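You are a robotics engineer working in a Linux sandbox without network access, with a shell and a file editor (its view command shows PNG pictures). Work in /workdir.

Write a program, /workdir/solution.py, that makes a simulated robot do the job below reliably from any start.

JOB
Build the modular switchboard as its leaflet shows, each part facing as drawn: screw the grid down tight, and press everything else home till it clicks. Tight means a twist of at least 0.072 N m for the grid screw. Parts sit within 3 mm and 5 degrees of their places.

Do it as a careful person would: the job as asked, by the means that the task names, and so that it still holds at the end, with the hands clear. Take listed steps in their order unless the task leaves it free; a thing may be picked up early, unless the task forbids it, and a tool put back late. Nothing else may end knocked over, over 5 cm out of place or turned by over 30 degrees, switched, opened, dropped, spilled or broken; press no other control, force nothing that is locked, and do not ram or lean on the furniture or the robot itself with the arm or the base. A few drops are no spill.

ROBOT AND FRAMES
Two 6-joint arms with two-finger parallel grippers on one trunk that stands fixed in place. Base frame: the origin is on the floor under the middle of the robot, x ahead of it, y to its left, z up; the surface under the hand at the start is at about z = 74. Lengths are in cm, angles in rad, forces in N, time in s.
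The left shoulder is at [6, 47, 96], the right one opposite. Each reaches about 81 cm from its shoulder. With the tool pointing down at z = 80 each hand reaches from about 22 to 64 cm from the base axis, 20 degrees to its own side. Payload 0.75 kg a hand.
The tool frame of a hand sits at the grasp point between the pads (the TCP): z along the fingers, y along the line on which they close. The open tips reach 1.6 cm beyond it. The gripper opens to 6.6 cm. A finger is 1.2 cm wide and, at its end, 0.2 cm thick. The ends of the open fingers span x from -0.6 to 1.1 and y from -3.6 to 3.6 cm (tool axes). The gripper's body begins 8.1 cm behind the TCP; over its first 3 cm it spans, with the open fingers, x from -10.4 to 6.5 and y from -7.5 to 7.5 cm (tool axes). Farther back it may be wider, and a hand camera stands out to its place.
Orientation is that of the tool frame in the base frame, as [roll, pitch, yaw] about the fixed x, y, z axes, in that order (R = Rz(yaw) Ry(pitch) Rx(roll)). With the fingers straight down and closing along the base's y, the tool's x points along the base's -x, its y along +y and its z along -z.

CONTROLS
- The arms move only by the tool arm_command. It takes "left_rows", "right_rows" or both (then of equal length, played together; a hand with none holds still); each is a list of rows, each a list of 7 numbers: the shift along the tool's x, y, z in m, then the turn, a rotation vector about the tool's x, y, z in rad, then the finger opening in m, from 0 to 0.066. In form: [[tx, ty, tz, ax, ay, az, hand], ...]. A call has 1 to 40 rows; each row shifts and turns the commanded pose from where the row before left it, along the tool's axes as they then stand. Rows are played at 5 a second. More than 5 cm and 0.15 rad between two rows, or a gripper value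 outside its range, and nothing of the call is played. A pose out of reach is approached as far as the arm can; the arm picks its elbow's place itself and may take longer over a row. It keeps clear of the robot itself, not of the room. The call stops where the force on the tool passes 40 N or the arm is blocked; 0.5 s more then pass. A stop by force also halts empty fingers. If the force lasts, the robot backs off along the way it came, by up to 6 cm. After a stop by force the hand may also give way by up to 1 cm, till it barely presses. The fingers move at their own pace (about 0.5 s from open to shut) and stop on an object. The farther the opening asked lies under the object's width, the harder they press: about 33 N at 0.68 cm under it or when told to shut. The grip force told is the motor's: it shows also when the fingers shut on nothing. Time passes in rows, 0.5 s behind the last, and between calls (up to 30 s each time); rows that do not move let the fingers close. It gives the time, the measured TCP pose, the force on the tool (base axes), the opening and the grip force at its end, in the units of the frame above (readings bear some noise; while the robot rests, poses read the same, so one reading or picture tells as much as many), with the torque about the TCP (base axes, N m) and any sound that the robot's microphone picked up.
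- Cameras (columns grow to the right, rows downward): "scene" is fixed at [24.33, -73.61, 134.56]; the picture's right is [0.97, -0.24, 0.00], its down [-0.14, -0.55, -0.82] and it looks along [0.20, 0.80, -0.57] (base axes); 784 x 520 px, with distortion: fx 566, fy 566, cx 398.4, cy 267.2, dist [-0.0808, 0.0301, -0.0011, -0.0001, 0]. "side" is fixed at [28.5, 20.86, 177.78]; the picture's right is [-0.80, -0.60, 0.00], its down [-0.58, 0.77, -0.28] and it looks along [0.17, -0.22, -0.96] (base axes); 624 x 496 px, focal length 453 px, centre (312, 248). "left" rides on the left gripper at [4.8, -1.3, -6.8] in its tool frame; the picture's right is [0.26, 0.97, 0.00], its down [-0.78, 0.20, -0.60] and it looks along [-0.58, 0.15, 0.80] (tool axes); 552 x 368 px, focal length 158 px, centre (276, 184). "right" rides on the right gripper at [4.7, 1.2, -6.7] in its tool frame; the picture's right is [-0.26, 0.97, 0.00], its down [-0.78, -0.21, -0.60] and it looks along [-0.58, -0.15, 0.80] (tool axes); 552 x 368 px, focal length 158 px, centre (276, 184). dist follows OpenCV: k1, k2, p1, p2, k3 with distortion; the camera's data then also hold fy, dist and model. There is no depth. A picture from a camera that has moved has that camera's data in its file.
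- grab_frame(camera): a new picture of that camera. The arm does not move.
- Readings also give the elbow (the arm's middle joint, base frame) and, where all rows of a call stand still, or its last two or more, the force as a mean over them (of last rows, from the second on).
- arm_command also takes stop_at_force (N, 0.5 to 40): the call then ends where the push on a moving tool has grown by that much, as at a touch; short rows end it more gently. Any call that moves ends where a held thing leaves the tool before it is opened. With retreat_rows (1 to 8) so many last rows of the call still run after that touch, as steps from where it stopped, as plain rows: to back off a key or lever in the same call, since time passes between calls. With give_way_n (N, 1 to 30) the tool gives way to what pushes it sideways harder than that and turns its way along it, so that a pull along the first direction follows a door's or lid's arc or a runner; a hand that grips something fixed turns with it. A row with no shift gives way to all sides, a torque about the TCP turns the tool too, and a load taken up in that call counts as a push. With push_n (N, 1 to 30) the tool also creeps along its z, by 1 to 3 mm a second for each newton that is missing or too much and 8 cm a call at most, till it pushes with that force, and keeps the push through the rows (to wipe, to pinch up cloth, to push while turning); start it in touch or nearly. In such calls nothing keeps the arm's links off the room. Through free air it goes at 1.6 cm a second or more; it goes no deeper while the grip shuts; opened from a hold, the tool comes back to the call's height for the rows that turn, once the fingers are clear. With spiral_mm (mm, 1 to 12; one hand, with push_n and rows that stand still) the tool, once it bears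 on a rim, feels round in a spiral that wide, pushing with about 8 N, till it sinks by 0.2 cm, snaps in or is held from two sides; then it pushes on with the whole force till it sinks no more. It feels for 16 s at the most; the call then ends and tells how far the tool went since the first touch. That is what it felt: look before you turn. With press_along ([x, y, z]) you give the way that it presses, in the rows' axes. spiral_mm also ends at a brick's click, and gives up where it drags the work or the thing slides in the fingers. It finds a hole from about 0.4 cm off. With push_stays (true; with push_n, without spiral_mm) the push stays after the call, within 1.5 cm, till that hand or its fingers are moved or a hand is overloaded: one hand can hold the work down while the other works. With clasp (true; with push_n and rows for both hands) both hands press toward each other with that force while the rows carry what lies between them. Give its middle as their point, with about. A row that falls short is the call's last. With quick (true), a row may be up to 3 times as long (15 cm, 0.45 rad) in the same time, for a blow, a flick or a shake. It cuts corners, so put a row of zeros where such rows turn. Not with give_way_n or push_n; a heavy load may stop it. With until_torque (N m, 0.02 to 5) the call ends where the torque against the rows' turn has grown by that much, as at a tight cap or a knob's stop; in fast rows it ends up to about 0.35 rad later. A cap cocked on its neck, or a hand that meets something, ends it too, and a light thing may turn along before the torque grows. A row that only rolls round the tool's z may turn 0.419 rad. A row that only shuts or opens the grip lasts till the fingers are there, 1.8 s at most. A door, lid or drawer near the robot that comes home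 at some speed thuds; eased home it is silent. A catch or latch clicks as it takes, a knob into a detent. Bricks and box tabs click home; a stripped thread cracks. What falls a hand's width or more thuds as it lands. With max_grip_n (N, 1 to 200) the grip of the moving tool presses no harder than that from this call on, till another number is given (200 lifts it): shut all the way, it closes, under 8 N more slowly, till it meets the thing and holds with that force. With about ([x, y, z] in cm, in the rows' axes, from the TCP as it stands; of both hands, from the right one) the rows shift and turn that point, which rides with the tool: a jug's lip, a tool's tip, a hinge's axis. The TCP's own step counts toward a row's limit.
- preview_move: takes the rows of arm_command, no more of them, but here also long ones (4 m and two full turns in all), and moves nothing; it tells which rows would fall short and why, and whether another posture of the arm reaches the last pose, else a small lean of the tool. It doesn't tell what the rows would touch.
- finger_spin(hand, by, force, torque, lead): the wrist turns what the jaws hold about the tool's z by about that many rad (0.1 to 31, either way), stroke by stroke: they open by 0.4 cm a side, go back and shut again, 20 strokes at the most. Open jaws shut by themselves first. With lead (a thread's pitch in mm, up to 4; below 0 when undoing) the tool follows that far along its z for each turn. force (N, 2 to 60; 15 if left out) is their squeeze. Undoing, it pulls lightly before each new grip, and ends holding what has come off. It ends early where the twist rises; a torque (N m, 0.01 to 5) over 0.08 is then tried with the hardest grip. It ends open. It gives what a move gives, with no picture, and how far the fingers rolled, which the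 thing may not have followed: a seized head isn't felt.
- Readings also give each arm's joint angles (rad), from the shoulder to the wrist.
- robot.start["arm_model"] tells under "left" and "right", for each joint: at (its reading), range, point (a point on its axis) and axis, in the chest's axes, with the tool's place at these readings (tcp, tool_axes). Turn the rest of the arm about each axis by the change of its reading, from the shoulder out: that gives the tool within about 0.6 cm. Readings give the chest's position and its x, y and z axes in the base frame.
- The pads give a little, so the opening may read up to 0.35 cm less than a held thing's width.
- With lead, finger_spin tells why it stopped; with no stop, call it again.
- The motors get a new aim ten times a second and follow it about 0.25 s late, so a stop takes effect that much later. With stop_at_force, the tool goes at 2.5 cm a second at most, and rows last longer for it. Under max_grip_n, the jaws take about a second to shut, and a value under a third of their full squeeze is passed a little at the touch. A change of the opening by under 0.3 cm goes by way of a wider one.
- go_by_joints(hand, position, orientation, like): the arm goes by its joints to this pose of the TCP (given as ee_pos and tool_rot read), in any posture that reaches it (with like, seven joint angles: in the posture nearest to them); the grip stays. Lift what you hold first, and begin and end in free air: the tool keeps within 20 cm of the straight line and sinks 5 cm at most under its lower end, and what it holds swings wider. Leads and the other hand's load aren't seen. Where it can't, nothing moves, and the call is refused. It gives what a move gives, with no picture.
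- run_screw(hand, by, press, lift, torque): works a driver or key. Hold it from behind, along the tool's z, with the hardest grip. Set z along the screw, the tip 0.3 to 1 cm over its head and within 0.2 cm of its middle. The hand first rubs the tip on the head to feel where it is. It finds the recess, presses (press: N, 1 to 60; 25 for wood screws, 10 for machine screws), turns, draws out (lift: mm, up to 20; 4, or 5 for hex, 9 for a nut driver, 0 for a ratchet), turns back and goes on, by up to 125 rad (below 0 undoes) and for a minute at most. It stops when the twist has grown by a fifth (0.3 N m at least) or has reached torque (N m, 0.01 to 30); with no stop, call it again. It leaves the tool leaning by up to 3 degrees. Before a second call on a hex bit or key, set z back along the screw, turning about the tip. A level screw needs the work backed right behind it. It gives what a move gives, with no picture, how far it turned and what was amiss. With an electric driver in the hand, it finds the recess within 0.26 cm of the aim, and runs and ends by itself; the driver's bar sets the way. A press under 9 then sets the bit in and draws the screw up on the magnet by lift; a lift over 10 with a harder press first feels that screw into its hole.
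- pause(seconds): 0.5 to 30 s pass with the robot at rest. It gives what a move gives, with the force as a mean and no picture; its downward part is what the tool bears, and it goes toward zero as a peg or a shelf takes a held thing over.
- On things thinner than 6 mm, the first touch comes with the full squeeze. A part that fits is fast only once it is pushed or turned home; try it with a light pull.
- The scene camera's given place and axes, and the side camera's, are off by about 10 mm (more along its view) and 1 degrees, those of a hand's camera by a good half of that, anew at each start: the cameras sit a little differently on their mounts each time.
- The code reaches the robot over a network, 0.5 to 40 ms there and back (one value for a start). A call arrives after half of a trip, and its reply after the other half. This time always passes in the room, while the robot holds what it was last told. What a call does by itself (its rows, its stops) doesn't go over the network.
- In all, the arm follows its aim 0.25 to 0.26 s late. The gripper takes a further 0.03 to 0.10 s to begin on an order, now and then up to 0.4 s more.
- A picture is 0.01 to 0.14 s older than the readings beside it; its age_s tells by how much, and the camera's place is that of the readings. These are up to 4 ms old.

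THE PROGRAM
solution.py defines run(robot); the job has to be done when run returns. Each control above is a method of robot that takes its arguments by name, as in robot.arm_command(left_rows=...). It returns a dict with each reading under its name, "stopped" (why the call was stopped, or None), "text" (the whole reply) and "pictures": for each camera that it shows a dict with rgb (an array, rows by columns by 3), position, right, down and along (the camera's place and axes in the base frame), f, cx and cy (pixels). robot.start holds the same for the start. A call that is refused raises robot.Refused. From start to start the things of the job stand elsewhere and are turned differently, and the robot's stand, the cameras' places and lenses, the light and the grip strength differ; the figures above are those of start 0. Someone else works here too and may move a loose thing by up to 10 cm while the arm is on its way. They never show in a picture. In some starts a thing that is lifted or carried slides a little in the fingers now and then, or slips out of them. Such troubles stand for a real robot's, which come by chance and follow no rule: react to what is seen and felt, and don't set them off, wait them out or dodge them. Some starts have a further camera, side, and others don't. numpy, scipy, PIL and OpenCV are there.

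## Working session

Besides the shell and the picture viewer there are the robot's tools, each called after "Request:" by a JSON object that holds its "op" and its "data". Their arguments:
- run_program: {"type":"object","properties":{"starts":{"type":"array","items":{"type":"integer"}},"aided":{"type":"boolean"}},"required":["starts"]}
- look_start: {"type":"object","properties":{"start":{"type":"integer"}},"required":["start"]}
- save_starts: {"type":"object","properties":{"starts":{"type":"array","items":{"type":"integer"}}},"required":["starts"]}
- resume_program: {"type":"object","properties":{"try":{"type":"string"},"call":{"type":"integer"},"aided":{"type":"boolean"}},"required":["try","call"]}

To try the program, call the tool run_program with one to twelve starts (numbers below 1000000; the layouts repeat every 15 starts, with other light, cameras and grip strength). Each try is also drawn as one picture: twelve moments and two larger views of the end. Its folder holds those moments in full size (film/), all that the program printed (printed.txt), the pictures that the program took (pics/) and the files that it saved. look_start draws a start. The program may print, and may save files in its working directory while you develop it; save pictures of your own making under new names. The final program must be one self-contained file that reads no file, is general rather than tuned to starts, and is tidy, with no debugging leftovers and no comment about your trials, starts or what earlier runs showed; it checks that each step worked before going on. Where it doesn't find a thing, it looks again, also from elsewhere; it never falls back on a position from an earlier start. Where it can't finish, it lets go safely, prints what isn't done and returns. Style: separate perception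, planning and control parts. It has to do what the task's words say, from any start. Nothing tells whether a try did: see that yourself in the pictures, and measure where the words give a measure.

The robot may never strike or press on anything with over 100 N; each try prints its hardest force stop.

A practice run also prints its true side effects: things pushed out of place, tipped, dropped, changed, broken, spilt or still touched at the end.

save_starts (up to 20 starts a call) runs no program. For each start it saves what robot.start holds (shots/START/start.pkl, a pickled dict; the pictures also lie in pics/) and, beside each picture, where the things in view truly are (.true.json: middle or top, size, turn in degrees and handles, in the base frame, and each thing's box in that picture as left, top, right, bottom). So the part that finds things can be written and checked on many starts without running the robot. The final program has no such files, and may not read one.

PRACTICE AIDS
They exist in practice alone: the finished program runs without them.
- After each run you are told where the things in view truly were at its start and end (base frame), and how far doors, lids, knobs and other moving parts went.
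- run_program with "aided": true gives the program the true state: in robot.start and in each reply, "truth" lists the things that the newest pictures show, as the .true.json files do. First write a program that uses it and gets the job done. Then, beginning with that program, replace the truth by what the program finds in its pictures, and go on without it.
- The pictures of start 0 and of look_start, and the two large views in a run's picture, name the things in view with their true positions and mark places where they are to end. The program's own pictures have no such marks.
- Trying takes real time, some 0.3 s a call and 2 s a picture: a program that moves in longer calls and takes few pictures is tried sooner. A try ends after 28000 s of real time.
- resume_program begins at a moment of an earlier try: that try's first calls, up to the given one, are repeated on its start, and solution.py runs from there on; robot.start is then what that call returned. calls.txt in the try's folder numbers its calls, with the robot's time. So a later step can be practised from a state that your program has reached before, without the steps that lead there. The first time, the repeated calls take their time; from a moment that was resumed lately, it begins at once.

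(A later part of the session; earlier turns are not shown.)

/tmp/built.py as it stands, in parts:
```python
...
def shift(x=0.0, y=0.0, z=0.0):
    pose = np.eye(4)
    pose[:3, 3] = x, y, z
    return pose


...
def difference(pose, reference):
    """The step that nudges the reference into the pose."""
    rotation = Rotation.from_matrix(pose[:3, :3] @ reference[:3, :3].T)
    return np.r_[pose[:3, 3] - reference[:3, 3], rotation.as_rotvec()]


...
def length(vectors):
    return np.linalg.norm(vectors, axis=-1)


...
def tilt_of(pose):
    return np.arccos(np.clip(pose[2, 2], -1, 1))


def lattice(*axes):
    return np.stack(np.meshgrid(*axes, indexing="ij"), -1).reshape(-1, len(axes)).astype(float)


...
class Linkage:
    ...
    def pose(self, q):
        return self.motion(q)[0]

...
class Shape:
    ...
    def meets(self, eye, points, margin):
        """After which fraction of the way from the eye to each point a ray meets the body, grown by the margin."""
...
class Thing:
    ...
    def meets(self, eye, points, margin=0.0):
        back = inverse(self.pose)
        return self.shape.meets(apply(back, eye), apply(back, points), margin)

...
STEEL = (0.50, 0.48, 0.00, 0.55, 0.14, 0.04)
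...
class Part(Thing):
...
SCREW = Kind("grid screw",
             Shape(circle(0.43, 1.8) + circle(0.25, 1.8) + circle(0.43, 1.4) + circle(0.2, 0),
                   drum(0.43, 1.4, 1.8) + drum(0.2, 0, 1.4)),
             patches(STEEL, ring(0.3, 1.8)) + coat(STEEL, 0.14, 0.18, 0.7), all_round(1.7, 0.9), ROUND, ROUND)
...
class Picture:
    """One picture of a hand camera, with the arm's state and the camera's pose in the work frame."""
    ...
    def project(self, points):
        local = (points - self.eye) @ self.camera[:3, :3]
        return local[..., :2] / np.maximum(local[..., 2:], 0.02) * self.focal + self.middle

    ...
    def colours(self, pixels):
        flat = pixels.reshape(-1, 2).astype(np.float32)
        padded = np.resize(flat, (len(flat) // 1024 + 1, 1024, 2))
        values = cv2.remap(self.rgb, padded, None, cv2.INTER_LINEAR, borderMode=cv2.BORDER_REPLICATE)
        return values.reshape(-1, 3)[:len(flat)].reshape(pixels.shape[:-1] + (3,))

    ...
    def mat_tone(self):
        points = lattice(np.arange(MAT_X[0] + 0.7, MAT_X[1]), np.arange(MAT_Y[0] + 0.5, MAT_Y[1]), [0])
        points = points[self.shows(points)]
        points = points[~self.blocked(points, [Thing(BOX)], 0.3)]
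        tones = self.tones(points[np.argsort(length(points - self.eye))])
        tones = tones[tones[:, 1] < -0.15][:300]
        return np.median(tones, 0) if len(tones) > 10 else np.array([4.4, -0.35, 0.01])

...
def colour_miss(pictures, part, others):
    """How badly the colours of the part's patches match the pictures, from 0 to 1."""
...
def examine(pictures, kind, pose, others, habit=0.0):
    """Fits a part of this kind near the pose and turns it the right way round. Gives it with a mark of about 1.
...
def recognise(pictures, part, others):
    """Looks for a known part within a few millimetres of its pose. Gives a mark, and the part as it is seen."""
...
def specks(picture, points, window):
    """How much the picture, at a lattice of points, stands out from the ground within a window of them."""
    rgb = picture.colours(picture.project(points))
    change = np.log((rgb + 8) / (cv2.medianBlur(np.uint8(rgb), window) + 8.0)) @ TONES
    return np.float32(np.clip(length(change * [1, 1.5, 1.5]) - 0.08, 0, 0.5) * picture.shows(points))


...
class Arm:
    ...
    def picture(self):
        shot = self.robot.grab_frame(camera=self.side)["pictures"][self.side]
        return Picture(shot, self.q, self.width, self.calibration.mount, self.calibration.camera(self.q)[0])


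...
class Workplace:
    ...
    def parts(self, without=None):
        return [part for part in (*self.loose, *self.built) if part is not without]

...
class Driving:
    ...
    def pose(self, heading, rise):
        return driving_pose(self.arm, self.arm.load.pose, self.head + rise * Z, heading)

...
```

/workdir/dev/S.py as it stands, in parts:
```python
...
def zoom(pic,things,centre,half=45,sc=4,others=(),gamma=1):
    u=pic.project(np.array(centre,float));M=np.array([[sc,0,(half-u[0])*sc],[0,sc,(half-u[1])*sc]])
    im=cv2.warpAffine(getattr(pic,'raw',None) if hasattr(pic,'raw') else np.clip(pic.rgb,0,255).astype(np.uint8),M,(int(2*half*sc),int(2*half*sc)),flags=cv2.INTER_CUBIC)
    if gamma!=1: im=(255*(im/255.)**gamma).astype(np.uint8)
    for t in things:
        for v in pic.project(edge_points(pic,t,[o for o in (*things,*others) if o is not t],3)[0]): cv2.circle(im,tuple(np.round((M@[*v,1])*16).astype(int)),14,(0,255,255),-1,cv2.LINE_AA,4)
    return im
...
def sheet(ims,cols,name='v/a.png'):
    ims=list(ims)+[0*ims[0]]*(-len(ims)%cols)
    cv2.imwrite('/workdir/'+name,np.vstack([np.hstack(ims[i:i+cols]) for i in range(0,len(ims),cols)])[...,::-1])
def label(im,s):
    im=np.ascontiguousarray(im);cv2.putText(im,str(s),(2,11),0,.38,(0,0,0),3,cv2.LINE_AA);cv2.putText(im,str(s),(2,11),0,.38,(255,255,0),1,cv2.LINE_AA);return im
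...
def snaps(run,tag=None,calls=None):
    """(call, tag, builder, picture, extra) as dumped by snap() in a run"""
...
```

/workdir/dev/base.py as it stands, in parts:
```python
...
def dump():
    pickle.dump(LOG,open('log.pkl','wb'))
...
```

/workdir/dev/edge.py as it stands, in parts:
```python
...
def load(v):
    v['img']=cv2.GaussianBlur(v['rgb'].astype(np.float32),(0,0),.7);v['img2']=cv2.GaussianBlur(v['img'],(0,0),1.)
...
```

```bash
cd /workdir && cat > /tmp/a.py <<'E'
from dev.S import *
np.set_printoptions(precision=2,suppress=True,linewidth=200)
ims=[]
for i,t,J,p,x in snaps('068_start99','confirm',range(411,425)):
    part=x[0] if isinstance(x,tuple) else x
    others=[J.box,*J.parts(part)]
    print(i,part.pose[:3,3],p.eye)
    ims.append(zoom(p,[part],part.middle,22,9))
    for dx,dy in ((0, 0), (0, 0.5), (0, -0.5), (0.5, 0), (-0.5, 0)):
        m,s=examine([p],part.kind,shift(dx,dy)@part.pose,others,habit=.1)
        print('  ',dx,dy,round(m,2),s and difference(s.pose,part.pose)[:3], s and round(colour_miss([p],s,others),2))
    ims.append(zoom(p,[recognise([p],part,others)[1]],part.middle,22,9))
    ims.append(zoom(p,[],part.middle,22,9,gamma=.7))
sheet(ims,3)
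E
python3 - < /tmp/a.py
```

```text
415 [ 16.99 -35.65  -0.02] [ 13.06 -26.77   8.14]
   0 0 0.54 [-0.1   0.17 -0.01] 0.31
   0 0.5 0.63 [-0.07  0.47 -0.  ] 0.18
   0 -0.5 0.0 None None
   0.5 0 0.0 None None
   -0.5 0 0.3 [-0.5   0.17 -0.01] 0.41
420 [ 16.92 -35.17  -0.02] [ 13.2  -26.24   6.62]
   0 0 0.61 [-0.15  0.2  -0.  ] 0.22
   0 0.5 0.49 [-0.1   0.28  0.  ] 0.31
   0 -0.5 0.29 [ 0.05 -0.58  0.  ] 0.57
   0.5 0 -0.01 [ 0.32 -0.   -0.  ] 0.56
   -0.5 0 0.22 [-0.6   0.07 -0.  ] 0.47
```

View /workdir/v/a.png

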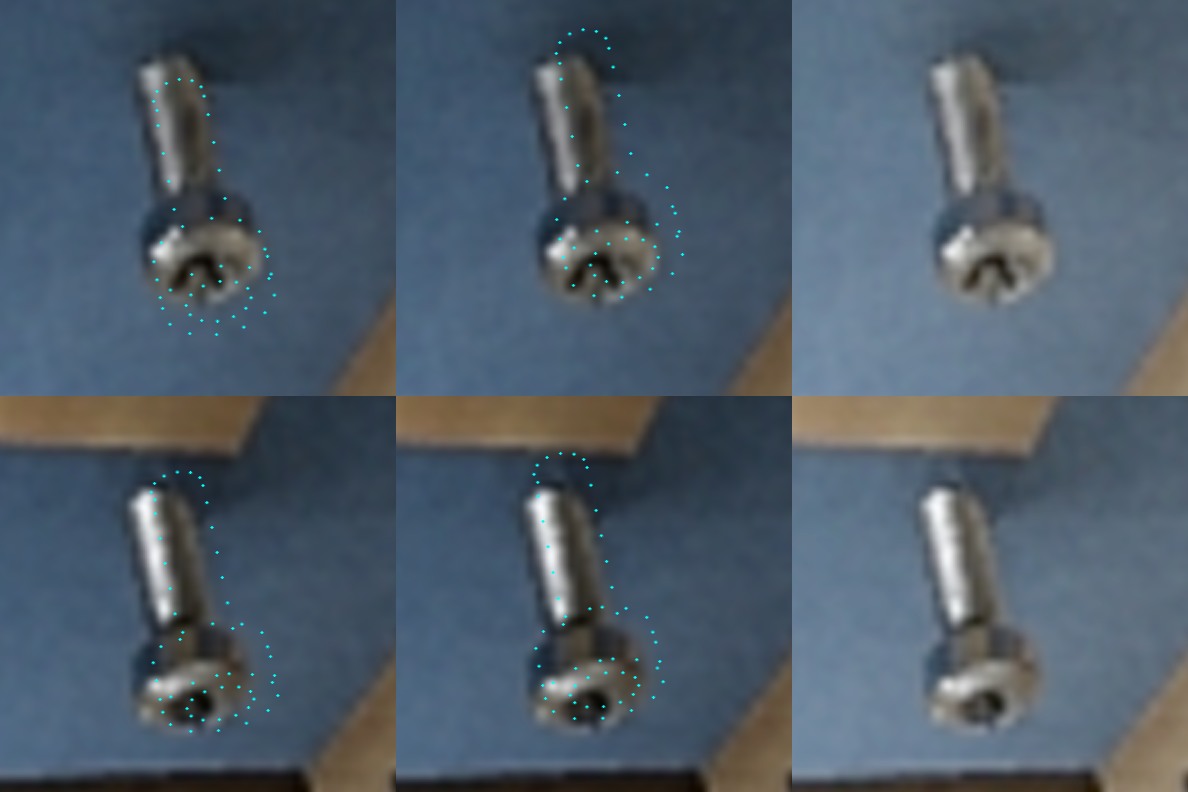

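```bash
cd /workdir && grep -n "^def \|^class " src/c_perception.py; sed -n '/^def find_screws/,/^def verify_part/p' src/c_perception.py; sed -n '/^SCREW = /,+5p' src/b_models.py
```

```text
8:class Picture:
71:class Fit:
87:def edge_points(picture, thing, others, spacing=6.0):
103:def nearest_edges(picture, pixels, normals, reach):
117:def fit_edges(sights, pose, covariance, reaches, others=()):
149:class Calibration:
234:def locate(pictures, thing, covariance, reaches, others=()):
239:def locate_camera(sights, covariance, reaches, others=()):
247:def hunt_camera(picture, covariance, things, others=()):
267:def place_camera(picture, covariance, things, others, load):
283:def locate_grid(picture, grid, covariance, others):
289:def find_mount(pictures):
311:def find_box(picture):
338:def colour_miss(pictures, part, others):
358:def rocker_evidence(pictures, part, others):
373:def arrow_evidence(pictures, part, others):
389:def edge_field(pictures, low, high, height, things):
412:def top_outline(shape, pose):
428:def outline_matches(field, points, ways, sector, count):
448:def nearest_pictures(pictures, thing, count):
454:def examine(pictures, kind, pose, others, habit=0.0):
481:def recognise(pictures, part, others):
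493:def overlap(part, others):
499:def can_rest(part, things):
506:def find_parts(pictures, kinds, areas, things, least):
529:def ground_under(points, things):
536:def rested(kind, pose, things):
549:def strange_edges(picture, things, width):
562:def evidence_in_space(pictures, points, cell, colours, things):
582:def tumbles(kind, step):
591:def guess_fallen(pictures, kind, around, reach, things):
628:def find_fallen(pictures, kind, around, reach, things):
645:def verify_part(pictures, lead, things):
655:def specks(picture, points, window):
662:def match_screw(pictures, point, things):
688:def verify_screw(pictures, lead, things):
700:def find_screws(pictures, around, reach, things):
717:def locate_held(picture, shape, holds):
749:def locate_slid(picture, shape, hold, others):
760:def locate_tip(picture, screw):
774:def trace_blade(picture, background, pose, reach):
804:def locate_driver(sights, reach):
def find_screws(pictures, around, reach, things):
    """Looks for screws that lie anyhow within reach of a point. Gives the likeliest ones, each after its mark."""
    axis = np.arange(-reach - 2, reach + 2, 0.2)
    points = ground_under(lattice(around[0] + axis, around[1] + axis, [0]), things) + 0.35 * Z
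    total, weights = 0, 0.3
    for picture in pictures:
        weight = picture.shows(points) * ~picture.blocked(points, things) * (15 / length(points - picture.eye)) ** 2
        total, weights = total + weight * specks(picture, points.reshape(len(axis), -1, 3), 11).ravel(), weights + weight
    total = (total / weights).reshape(len(axis), -1)
    alone = cv2.GaussianBlur(total, (0, 0), 2) - 2 * cv2.GaussianBlur(total, (0, 0), 6)
    peaks = np.flatnonzero(alone == cv2.dilate(alone, np.ones((11, 11))))
    peaks = peaks[abs(points[peaks, :2] - around[:2]).max(1) < reach]
    peaks = peaks[np.argsort(-alone.ravel()[peaks])[:6]]
    find_screws.peaks = points[peaks], alone.ravel()[peaks]  #dbg
    return sorted((match_screw(pictures, point, things) for point in points[peaks]), key=lambda entry: -entry[0])


def locate_held(picture, shape, holds):
    """Fits the pose, in the tool's frame, of the part between the fingers.

    It is near one of the given holds, unless it has slid or swung. Gives the fit and the hold to expect from now on.
    """
    tool, tiny = picture.tool, shape.high[0] < 0.5
    axes = np.kron(np.eye(2), tool[:3, :3]) @ lever(holds[0][:3, 3] - PAD)

    def fitted(hold, play, reaches):
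        covariance = axes @ spread(play, 0.04, play, 0.07 if tiny else 0.02, 0.3 * play, 0.02) @ axes.T
        fit = locate([picture], Thing(shape, tool @ hold), covariance, reaches)
        return replace(fit, pose=inverse(tool) @ fit.pose)

    def moved(xs, zs, pitches):
        return [fitted(shift(*PAD + [x, 0, z]) @ turn(pitch * Y) @ shift(*-PAD) @ hold, 0.16, reaches)
                for x, z, pitch in lattice(xs, zs, pitches)]

    def merit(fit):
        odds = 0.25 * abs(difference(fit.pose, hold)[4]) - (fit is still) * (0.08 if tiny else 0.025)
        return fit.contrast / max(fit.sought, still.sought, 1) - odds

    reaches = (6, 4, 3, 2) if shape.radius > 3 else (3, 2)
    sways = [shift(*PAD) @ turn(angle * X) @ shift(*-PAD) for angle in ((0, -0.1, 0.1) if tiny else (0,))]
    still, hold = max(((fitted(sway @ hold, 0.08, reaches), hold) for hold in holds for sway in sways),
                      key=lambda pair: pair[0].score)
    best = max([still, *moved(np.linspace(-0.6, 0.6, 5), [0, 0.3] if tiny else [-0.3, 0, 0.3, 0.6], [0])], key=merit)
    if best.share < (0.55 if tiny else 0.92):
        swings = np.array([-4, -3, -2, -1, 1, 2, 3, 4]) * min(0.12, 0.5 / shape.radius)
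        best = max([best, *moved([0], [-0.3, 0], swings), *moved([-0.4, 0.4], [0, 0.4], swings[[1, 3, 4, 6]])], key=merit)
    return best, (hold if best is still and shape.radius < 3 else best.pose)


def locate_slid(picture, shape, hold, others):
    """Like locate_held, for a part that has at most slid downwards; that keeps a black foot apart from a dark slot."""
    tool, down = picture.tool, unit(picture.tool[:3, 1] * picture.tool[2, 1] - Z)
    covariance = spread(0.02, 0.02, 0.02, 0.003, 0.003, 0.003) + np.pad(0.06 ** 2 * np.outer(down, down), (0, 3))
    fits = [locate([picture], Thing(shape, shift(*slide * down) @ tool @ hold), covariance, (3, 2), others)
            for slide in np.arange(0, 1, 0.15)]
    fits = [replace(fit, pose=inverse(tool) @ fit.pose) for fit in fits]
    best = max(fits, key=lambda fit: fit.score + 0.04 * (fit is fits[0]))
    return best, (hold if best is fits[0] else best.pose)


def locate_tip(picture, screw):
    """Where the tip of a held screw shows against the blue mat, or None. Colour alone is used, as the steel gleams."""
    tip = screw.pose[:3, 3]
    aside = unit(np.cross(tip - picture.eye, screw.pose[:3, 2]))
    axes = 0.02 * np.array([aside, np.cross(unit(tip - picture.eye), aside)])
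    points = tip + lattice(*[np.arange(-40, 41)] * 2) @ axes
    red, _, blue = picture.colours(picture.project(points)).T
    steel = np.float32(np.minimum(red - np.exp(picture.mat_tone[1] + STEEL[1]) * blue, 0)).reshape(81, 81)
    outline = cv2.GaussianBlur(np.float32(screw.meets(picture.eye, points) < 2).reshape(81, 81), (0, 0), 4)
    _, mark, _, corner = cv2.minMaxLoc(cv2.matchTemplate(steel, outline[20:-20, 20:-20], cv2.TM_CCOEFF_NORMED))
    locate_tip.mark = mark  #dbg
    return tip + np.subtract(corner[::-1], 20) @ axes if mark > 0.72 else None


def trace_blade(picture, background, pose, reach):
    """Where the screwdriver's blade shows against an earlier picture without it, within reach of its given pose.

    Gives its tip and a point on its shaft, both on the plane through the given axis that faces the camera.
    """
    cell, axis = 0.03, pose[:3, 2]
    across = unit(np.cross(axis, picture.eye - pose[:3, 3]))
    lateral, axial = np.arange(-reach - 1, reach + 1, cell), np.arange(-reach - 1, 8, cell)
    points = pose[:3, 3] + axial[:, None, None] * axis + lateral[:, None] * across
    behind = picture.eye + unit(points - picture.eye) * length(pose[:3, 3] - picture.eye)
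    shown = picture.shows(points) & background.shows(behind)
    change = np.log((picture.colours(picture.project(points)) + 15) / (background.colours(background.project(behind)) + 15))
    change = np.clip(length(change - np.median(change[shown], 0)) - 0.1, 0, 1.2) * shown
    ridge = cv2.filter2D(np.minimum(change, 0.4), -1, np.repeat([[-1, 0, 1, 1, 0, -1]], [7, 3, 7, 8, 3, 7], 1) / 14)
    rows, columns = np.flatnonzero(axial > 0.5)[::3], np.flatnonzero(abs(lateral) < reach)
    slopes = np.linspace(-0.06, 0.06, 25)[:, None] - lateral[columns] / HANDLE
    lines = np.clip(columns[:, None] + np.round(slopes[..., None] * axial / cell).astype(int), 5, len(lateral) - 6)
    scores = ridge[rows, lines[..., rows]].mean(-1)
    line = lines[np.unravel_index(scores.argmax(), scores.shape)]
    band = np.take_along_axis(change, np.clip(line[:, None] + np.arange(-20, 21), 0, len(lateral) - 1), 1)
    heights, widths = np.meshgrid(np.arange(-25, 26) * cell, abs(np.arange(-15, 16)) * cell, indexing="ij")
    point = np.float32(widths < np.minimum(0.25, 0.07 + 0.5 * heights)) * (heights > 0)
    match = cv2.matchTemplate(np.float32(band), point, cv2.TM_CCOEFF_NORMED)[axial[25:-25] < reach]
    row, column = np.add(np.unravel_index(match.argmax(), match.shape), (25, -5))
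    trace_blade.seen = change, match.max(), scores.max(), row, line  #dbg
    if match.max() < 0.6:
        return None
    return points[row, line[row] + column], points[-1, line[-1]]


def locate_driver(sights, reach):
    """The screwdriver's latest pose from pictures, each with its background and the pose expected in it.

    None unless each of them shows the blade.
    """
    about_handle = lever(-HANDLE * Z)
    covariance = about_handle @ spread(0.4, 0.4, 0.4 * reach, 0.03 * reach, 0.03 * reach, 1e-3) @ about_handle.T
    stiffness, pull = np.linalg.inv(covariance), np.zeros(6)
    for picture, background, pose in sights:
        seen = trace_blade(picture, background, pose, reach)
        if seen is None:
            return None
        for point, height in zip(seen, (0, 8)):
            ray, offset = point - picture.eye, height * pose[:3, 2]
            across = unit(np.cross(pose[:3, 2], ray))
            for normal in (across / 0.06,) if height else (across / 0.02, unit(np.cross(across, ray)) / 0.04):
                slope = normal @ lever(offset)[:3]
                stiffness += np.outer(slope, slope)
                pull += slope * (normal @ (point - pose[:3, 3] - offset))
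    return nudged(pose, np.linalg.solve(stiffness, pull))
SCREW = Kind("grid screw",
             Shape(circle(0.43, 1.8) + circle(0.25, 1.8) + circle(0.43, 1.4) + circle(0.2, 0),
                   drum(0.43, 1.4, 1.8) + drum(0.2, 0, 1.4)),
             patches(STEEL, ring(0.3, 1.8)) + coat(STEEL, 0.14, 0.18, 0.7), all_round(1.7, 0.9), ROUND, ROUND)
SCREW_LYING = shift(y=0.9, z=0.2) @ turn(80.6 * DEG * X)
KNOB = Kind("regulator knob", Shape(circle(1.35, 0) + circle(1.33, 1.35) + circle(0.94, 1.48), drum(1.35, 0, 1.35)),
```

```bash
cd /workdir && sed -n 655,699p src/c_perception.py; sed -n 8,45p src/c_perception.py; cat dev/x_common.py | head -30 | cut -c1-220; ls -d runs/06[0-8]*/snaps.pkl | wc -l
```

```text
def specks(picture, points, window):
    """How much the picture, at a lattice of points, stands out from the ground within a window of them."""
    rgb = picture.colours(picture.project(points))
    change = np.log((rgb + 8) / (cv2.medianBlur(np.uint8(rgb), window) + 8.0)) @ TONES
    return np.float32(np.clip(length(change * [1, 1.5, 1.5]) - 0.08, 0, 0.5) * picture.shows(points))


def match_screw(pictures, point, things):
    """Fits a screw's silhouette to the specks near a point. Gives a mark of about 1, and the screw as it is seen."""
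    cell, offsets, views = 0.08, lattice(*[np.linspace(-0.8, 0.8, 17)] * 3), []
    for picture in pictures:
        if picture.shows(point[None])[0] and not picture.blocked(point[None], things)[0]:
            across = unit(np.cross(point - picture.eye, X))
            axes = np.array([across, unit(np.cross(point - picture.eye, across))])
            patch = specks(picture, point + cell * lattice(*[range(-40, 41)] * 2).reshape(81, 81, 2) @ axes, 27)
            views.append((axes, patch, tuple(np.round(offsets @ axes.T / cell + 20).astype(int).T)))
    if len(views) < 2:
        return 0.0, None
    drums = [np.array(circle(r, z - h) + circle(r, z + h))[:, 0] for _, _, z, r, _, h, _ in SCREW.shape.solids]
    marked = []
    for rotation in tumbles(SCREW, 0.17):
        pose, marks = rotation @ shift(*-SCREW.shape.middle), 0
        for axes, patch, places in views:
            figure = np.zeros((41, 41), np.float32)
            for rims in drums:
                cv2.fillConvexPoly(figure, cv2.convexHull(np.int32(apply(pose, rims) @ axes[::-1].T / cell + 20.5)), 1)
            match = cv2.matchTemplate(patch, cv2.GaussianBlur(figure, (0, 0), 1.3), cv2.TM_CCOEFF_NORMED)
            marks = marks + (0.3 * match + 0.7 * cv2.dilate(match, np.ones((5, 5))))[places] / len(views)
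        marked.append((marks.max(), shift(*point + offsets[marks.argmax()]) @ pose))
    mark, pose = max(marked, key=lambda entry: entry[0])
    return mark, Part(SCREW, rested(SCREW, pose, things))


def verify_screw(pictures, lead, things):
    """The screw that close pictures show near a lead, or None. One that lies has to match in edges and in silhouette."""
    mark, screw = recognise(pictures, lead, things)
    if mark > 0.55 and tilt_of(screw.pose) < 0.1:
        return screw
    likeness, lying = match_screw(pictures, lead.middle, things)
    if lying is None or likeness + max(mark, recognise(pictures, lying, things)[0]) < 1.42:
        return None
    screw = screw if mark + 0.05 > likeness else lying
    return screw if can_rest(screw, things) else None


class Picture:
    """One picture of a hand camera, with the arm's state and the camera's pose in the work frame."""

    def __init__(self, shot, joints, opening, mount, camera):
        self.rgb = cv2.GaussianBlur(np.asarray(shot["rgb"], np.float32), (0, 0), 0.7)
        self.focal = shot["f"]
        self.middle = np.array([shot["cx"], shot["cy"]]) - 0.5
        self.size = np.array(self.rgb.shape[1::-1])
        self.joints, self.opening, self.mount, self.camera = joints, opening, mount, camera
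        fingers = np.zeros(self.rgb.shape[:2], np.uint8)
        for corners in self.project(apply(self.tool, finger_corners(opening))):
            for piece in np.concatenate([corners[:-1], corners[1:]], 1):
                cv2.fillConvexPoly(fingers, cv2.convexHull(np.round(piece).astype(np.int32)), 1)
        self.fingers = cv2.dilate(fingers, np.ones((9, 9), np.uint8)) > 0

    @property
    def eye(self):
        return self.camera[:3, 3]

    @property
    def tool(self):
        return self.camera @ inverse(self.mount)

    def project(self, points):
        local = (points - self.eye) @ self.camera[:3, :3]
        return local[..., :2] / np.maximum(local[..., 2:], 0.02) * self.focal + self.middle

    def shows(self, points):
        """Whether the points lie in the picture, and off the fingers or between them."""
        pixels, tool = self.project(points), self.tool
        inside = np.clip(pixels, 4, self.size - 5)
        between = (abs((points - tool[:3, 3]) @ tool[:3, :3]) < [4, self.opening / 2 + 0.25, 3]).all(-1)
        return (inside == pixels).all(-1) & (between | ~self.fingers[inside[..., 1].astype(int), inside[..., 0].astype(int)])

    def colours(self, pixels):
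        flat = pixels.reshape(-1, 2).astype(np.float32)
        padded = np.resize(flat, (len(flat) // 1024 + 1, 1024, 2))
        values = cv2.remap(self.rgb, padded, None, cv2.INTER_LINEAR, borderMode=cv2.BORDER_REPLICATE)
BOXES={0:(50.2,2),8:(50.2,2),1:(40.2,2),2:(40.2,7),4:(40.2,7),5:(40.2,7),9:(40.2,7),13:(40.2,7),3:(45.2,2),14:(45.2,2),6:(40.2,-3),10:(40.2,-3),7:(40.2,17),11:(45.2,17),12:(40.2,12)}
def origin(arm):
    o=arm.calibration.values[12:15];return np.array([round((o[0]-.2)/5)*5+.2,round((o[1]-2)/5)*5+2,75.2])
def tell(J,name,arm,cam=None):
    if cam: J.robot.grab_frame(camera=cam)
    for t in J.robot.truth:
        if name in t['name']: say('   truth',t['name'],np.array(t['centre'])-origin(arm),'foot/top',np.array(t['foot_top_z'])-75.2,'yaw',t['yaw']+90,'tilt',t['tilt'])
def kind_of(n):
    for key,k in (('module grid',GRID),('blue neutral',BLUE_BAR),('green earth',GREEN_BAR),('grid screw',SCREW),('amber',AMBER),('rocker',ROCKER),('regulator knob',KNOB),('fan',FAN),('red power',RED),('socket module',SOC
        if key in n: return k
def true_parts(T,o):
    out=[]
    for t in T:
        k=kind_of(t['name'])
        if k and 'foot_top_z' in t: p=Thing(k.shape,shift(*(np.r_[t['centre'][:2],t['foot_top_z'][0]]-o))@turn((t['yaw']+90)*DEG*Z));p.kind=k;p.tilt=t['tilt'];p.name=t['name'];out.append(p)
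    return out
53
```

```bash
cd /workdir && nproc && cat > /tmp/a.py <<'E'
from dev.S import *
from multiprocessing import Pool
np.set_printoptions(precision=2,suppress=True,linewidth=200)
def one(run):
    out=[]
    try:
        for i,t,J,p,x in snaps(run,'confirm'):
            part=x[0] if isinstance(x,tuple) else x
            if part.kind.name!='grid screw': continue
            others=[J.box,*J.parts(part)]
            m,s=recognise([p],part,others)
            out.append(dict(run=run,call=i,png=cv2.imencode('.png',p.raw)[1],f=p.focal,w=p.opening,mount=p.mount,camera=p.camera,pose=part.pose,mark=m,seen=s and s.pose,others=[(o.kind.name,o.pose) for o in others[1:]]))
    except Exception as e: print(run,repr(e)[:80])
    return out
runs=[r.split('/')[1] for r in sorted(glob.glob('runs/06[0-8]*/snaps.pkl'))]
with Pool(4) as P: D=sum(P.map(one,runs,1),[])
pickle.dump(D,open('dev/screwconf.pkl','wb'));print(len(D))
E
time python3 - < /tmp/a.py 2>&1 | tail
```

```text
2
224
real	0m21.976s
user	0m37.210s
sys	0m3.599s
```

```bash
cd /workdir && cat > dev/x_sil.py <<'E'
from dev.S import *
np.set_printoptions(precision=2,suppress=True,linewidth=200)
def cases():
    for d in pickle.load(open('dev/screwconf.pkl','rb')):
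        raw=cv2.imdecode(d['png'],1);p=Picture(dict(rgb=raw,f=d['f'],cx=276,cy=184),None,d['w'],d['mount'],d['camera']);p.raw=raw
        yield d,p,Part(SCREW,d['pose'])
def sil(picture,screw,mode):
    points=screw.middle+0.05*lattice(*[range(-52,53)]*2,[0])
    if mode=='s': patch=specks(picture,points.reshape(105,105,3),45)
    else:
        red,_,blue=picture.colours(picture.project(points)).T
        patch=np.float32(np.minimum(red-np.exp(picture.mat_tone[1]+STEEL[1])*blue,0)).reshape(105,105)
    figure=cv2.GaussianBlur(np.float32(screw.meets(picture.eye,points)<2).reshape(105,105),(0,0),1.5)
    _,mark,_,corner=cv2.minMaxLoc(cv2.matchTemplate(patch,figure[14:-14,14:-14],cv2.TM_CCOEFF_NORMED))
    return mark,0.05*np.subtract(corner[::-1],14)
E
cat > /tmp/a.py <<'E'
from dev.x_sil import *
R=[];ims=[]
for d,p,s in cases():
    if d['seen'] is None: 
        print('gone',d['run'],d['call'],sil(p,s,'s'),sil(p,s,'c'));continue
    e=(Part(SCREW,d['seen']).middle-s.middle)[:2];a=sil(p,s,'s');b=sil(p,s,'c')
    R.append(np.r_[tilt_of(s.pose),d['mark'],a[0],b[0],a[1]-e,b[1]-e])
    if length(a[1]-e)>.15 or d['mark']<.56:
        print(len(ims)//2,d['run'],d['call'],R[-1],e)
        ims+=[label(zoom(p,[Part(SCREW,d['seen'])],s.middle,24,4),f"{len(ims)//2} edge {d['mark']:.2f}"),label(zoom(p,[Part(SCREW,shift(*a[1])@s.pose)],s.middle,24,4),f'sil {a[0]:.2f}')]
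R=np.array(R)
for m in (R[:,0]<.1,R[:,0]>.1):
    print(m.sum());print(np.percentile(R[m,1:4],[1,5,50],axis=0));print(np.percentile(length(R[m,4:6]),[50,90,97]),np.percentile(length(R[m,6:8]),[50,90,97]))
sheet(ims[:48],8)
E
time python3 - < /tmp/a.py 2>&1 | tail -50
```

```text
42 067_start86 520 [ 0.    1.    0.27  0.16  0.62 -0.65  0.62  0.7 ] [0.08 0.  ]
43 067_start86 523 [ 0.    0.81  0.36  0.16  0.68  0.71  0.63 -0.54] [ 0.02 -0.01]
44 067_start87 370 [ 0.    0.89  0.53  0.24 -0.4  -0.69  0.75 -0.24] [-0.05 -0.01]
45 067_start88 491 [ 0.    0.72  0.49  0.39 -0.7  -0.73  0.05 -0.28] [0.   0.03]
46 067_start88 494 [ 0.    0.76  0.49  0.39 -0.67 -0.67  0.03  0.03] [-0.03 -0.03]
47 067_start88 530 [ 0.    0.1   0.4   0.22 -0.16  0.43 -0.16  0.43] [-0.54 -0.03]
48 067_start88 553 [1.37 0.92 0.56 0.56 0.56 0.14 0.66 0.19] [-0.01  0.01]
49 067_start88 556 [1.31 0.9  0.48 0.51 0.43 0.06 0.53 0.06] [0.07 0.09]
gone 067_start88 573 (0.15246041119098663, array([-0.7,  0.4])) (0.1396559178829193, array([-0.7 ,  0.35]))
50 067_start88 607 [ 1.37  0.58  0.92  0.79  0.01 -0.15 -0.04 -0.15] [-0.01 -0.  ]
51 067_start88 624 [ 0.    0.81  0.89  0.85  0.07 -0.15  0.07 -0.15] [0.03 0.05]
52 067_start89 440 [0.   0.82 0.49 0.47 0.66 0.22 0.41 0.12] [0.04 0.03]
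53 067_start89 461 [0.   0.74 0.59 0.5  0.16 0.03 0.06 0.03] [-0.11 -0.08]
54 067_start89 464 [0.   0.75 0.65 0.45 0.22 0.04 0.12 0.04] [-0.02  0.01]
55 068_start100 242 [0.   0.99 0.52 0.25 0.17 0.23 0.12 0.08] [-0.02  0.02]
56 068_start100 377 [ 0.    0.68  0.48  0.2   0.23  0.03 -0.67  0.08] [-0.03 -0.03]
57 068_start101 414 [ 0.    0.61  0.33  0.11 -0.82  0.27  0.58  0.72] [ 0.12 -0.02]
58 068_start101 417 [ 0.    0.75  0.54  0.1   0.7   0.26  0.7  -0.49] [ 0.   -0.01]
59 068_start101 551 [ 0.    0.78  0.26  0.16 -0.84  1.    0.56  1.  ] [ 0.14 -0.3 ]
60 068_start101 554 [ 0.    0.65  0.34  0.17  0.58 -0.68  0.68  0.72] [ 0.02 -0.02]
61 068_start90 420 [ 0.    0.79 -0.03  0.11  0.72  0.16  0.72 -0.69] [-0.02 -0.01]
62 068_start90 423 [0.   0.87 0.31 0.09 0.76 0.34 0.76 0.64] [-0.06  0.06]
63 068_start93 497 [ 0.    0.5   0.73  0.67  0.15 -0.17  0.2  -0.12] [ 0.   -0.03]
64 068_start93 500 [ 0.    0.55  0.71  0.48  0.12 -0.16  0.07 -0.21] [-0.02  0.01]
65 068_start94 406 [ 0.    0.6   0.47  0.47 -0.17 -0.07 -0.12 -0.17] [0.07 0.07]
66 068_start95 258 [ 0.    0.89  0.36  0.36 -0.58  0.27  0.02  0.07] [-0.07 -0.02]
67 068_start95 421 [ 0.    0.77  0.9   0.73 -0.19 -0.19 -0.09 -0.14] [-0.06 -0.01]
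68 068_start96 270 [ 0.    1.    0.22  0.19 -0.47  0.75 -0.17  0.1 ] [-0.13 -0.05]
69 068_start96 403 [ 0.    0.71  0.2   0.31 -0.15  0.65 -0.75  0.65] [0.05 0.05]
70 068_start96 406 [ 0.    0.82  0.25  0.3  -0.43  0.72 -0.68  0.72] [-0.02 -0.02]
71 068_start97 427 [0.   0.92 0.38 0.33 0.54 0.66 0.09 0.01] [-0.04  0.04]
72 068_start99 415 [ 0.    0.63  0.78  0.72 -0.03 -0.37  0.02 -0.37] [-0.07  0.47]
73 068_start99 420 [ 0.    0.61  0.76  0.73  0.05 -0.39  0.1  -0.49] [-0.15  0.19]
gone 068_start99 430 (0.48966777324676514, array([-0.55,  0.6 ])) (0.4659722149372101, array([-0.7,  0.7]))
74 068_start99 455 [ 1.4   0.63  0.47  0.31  0.32 -0.22 -0.13  0.03] [ 0.08 -0.13]
75 068_start99 603 [ 1.36  0.79  0.98  0.75 -0.16  0.07 -0.11  0.07] [ 0.11 -0.07]
76 068_start99 625 [ 1.47  0.91  0.97  0.57 -0.18  0.12 -0.13  0.07] [ 0.03 -0.07]
77 068_start99 690 [1.41 0.66 0.98 0.52 0.12 0.13 0.07 0.13] [0.08 0.02]
78 068_start99 695 [1.49 0.81 0.9  0.36 0.05 0.22 0.1  0.22] [-0.   -0.02]
79 068_start99 731 [1.32 0.77 0.9  0.42 0.07 0.48 0.07 0.43] [ 0.03 -0.43]
186
[[0.38 0.16 0.08]
 [0.62 0.22 0.13]
 [0.85 0.71 0.47]]
[0.07 0.81 0.96] [0.11 0.91 1.  ]
34
[[0.19 0.16 0.14]
 [0.24 0.24 0.21]
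 [0.66 0.82 0.52]]
[0.19 0.97 1.07] [0.16 0.69 0.98]
real	0m5.813s
user	0m5.763s
sys	0m0.205s
```

View /workdir/v/a.png

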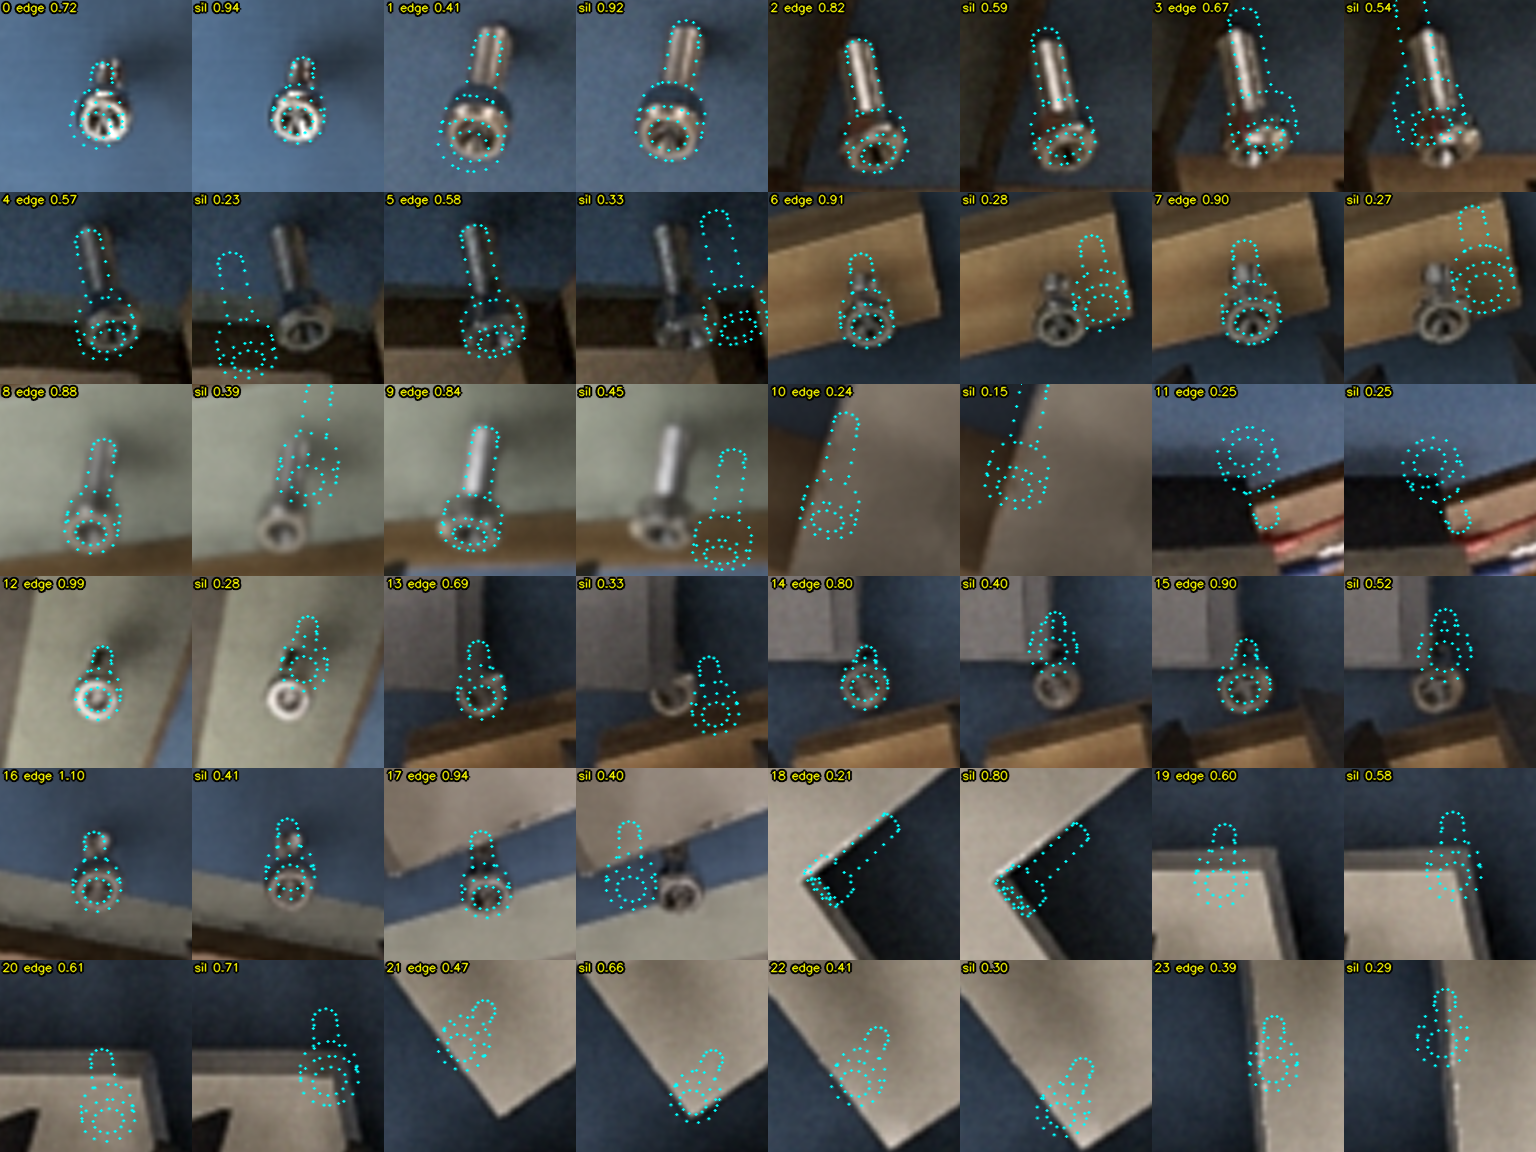

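```bash
cd /workdir && cat > /tmp/a.py <<'E'
from dev.x_sil import *
ims=[];n=0
for d,p,s in cases():
    if d['seen'] is None or d['mark']<.41: continue
    seen=Part(SCREW,d['seen']);a=sil(p,seen,'s');n+=a[0]>.7
    if a[0]>.68 and length(a[1])>.11:
        print(len(ims)//2,d['run'],d['call'],round(d['mark'],2),round(a[0],2),a[1],(seen.middle-s.middle)[:2])
        ims+=[label(zoom(p,[seen],s.middle,24,4),f"{len(ims)//2} edge {d['mark']:.2f}"),label(zoom(p,[Part(SCREW,shift(*a[1])@seen.pose)],s.middle,24,4),f'sil {a[0]:.2f}')]
print(n)
sheet(ims[:48],8)
E
python3 - < /tmp/a.py 2>&1 | tail -30
```

```text
0 060_start57 186 0.72 0.94 [0.05 0.2 ] [0.06 0.01]
1 061_start12 336 0.41 0.92 [-0.05  0.2 ] [-0.02 -0.01]
2 065_start72 8 0.84 0.69 [0.15 0.05] [ 0.02 -0.12]
3 066_start72 8 0.72 0.68 [0.1  0.05] [ 0.02 -0.03]
4 066_start72 31 0.74 0.94 [ 0.15 -0.15] [0.05 0.37]
5 067_start79 408 0.76 0.97 [ 0.05 -0.1 ] [0.   0.13]
6 067_start88 604 0.6 0.93 [ 0.05 -0.1 ] [-0.06  0.04]
7 067_start88 607 0.58 0.92 [ 0.   -0.15] [-0.01 -0.  ]
8 067_start88 624 0.81 0.89 [ 0.05 -0.15] [0.03 0.05]
9 068_start90 593 0.92 0.85 [ 0.1  -0.05] [0.03 0.09]
10 068_start91 424 0.75 0.89 [0.1  0.05] [-0.06  0.05]
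11 068_start92 438 0.74 0.83 [-0.15 -0.1 ] [0.01 0.02]
12 068_start93 497 0.5 0.73 [ 0.15 -0.15] [ 0.   -0.03]
13 068_start93 500 0.55 0.71 [ 0.1 -0.2] [-0.02  0.01]
14 068_start95 421 0.77 0.9 [-0.15 -0.15] [-0.06 -0.01]
15 068_start99 415 0.63 0.8 [-0.05 -0.35] [-0.07  0.47]
16 068_start99 420 0.61 0.76 [ 0.05 -0.4 ] [-0.15  0.19]
17 068_start99 452 0.73 0.77 [-0.05 -0.1 ] [-0.01  0.  ]
18 068_start99 495 1.01 0.96 [-0.05  0.15] [ 0.07 -0.1 ]
19 068_start99 517 0.94 0.96 [-0.15  0.1 ] [0.12 0.02]
20 068_start99 539 0.81 0.91 [-0.1  0.1] [-0.04  0.07]
21 068_start99 542 0.66 0.84 [-0.15  0.1 ] [ 0.01 -0.02]
22 068_start99 603 0.79 0.98 [-0.15  0.1 ] [ 0.11 -0.07]
23 068_start99 625 0.91 0.96 [-0.15  0.1 ] [ 0.03 -0.07]
24 068_start99 667 0.72 0.94 [-0.05  0.15] [-0.12  0.02]
25 068_start99 670 0.87 0.87 [-0.05  0.1 ] [-0.02  0.04]
26 068_start99 690 0.66 0.98 [0.1  0.15] [0.08 0.02]
27 068_start99 695 0.81 0.9 [0.05 0.2 ] [-0.   -0.02]
28 068_start99 731 0.77 0.92 [0.05 0.45] [ 0.03 -0.43]
112
```

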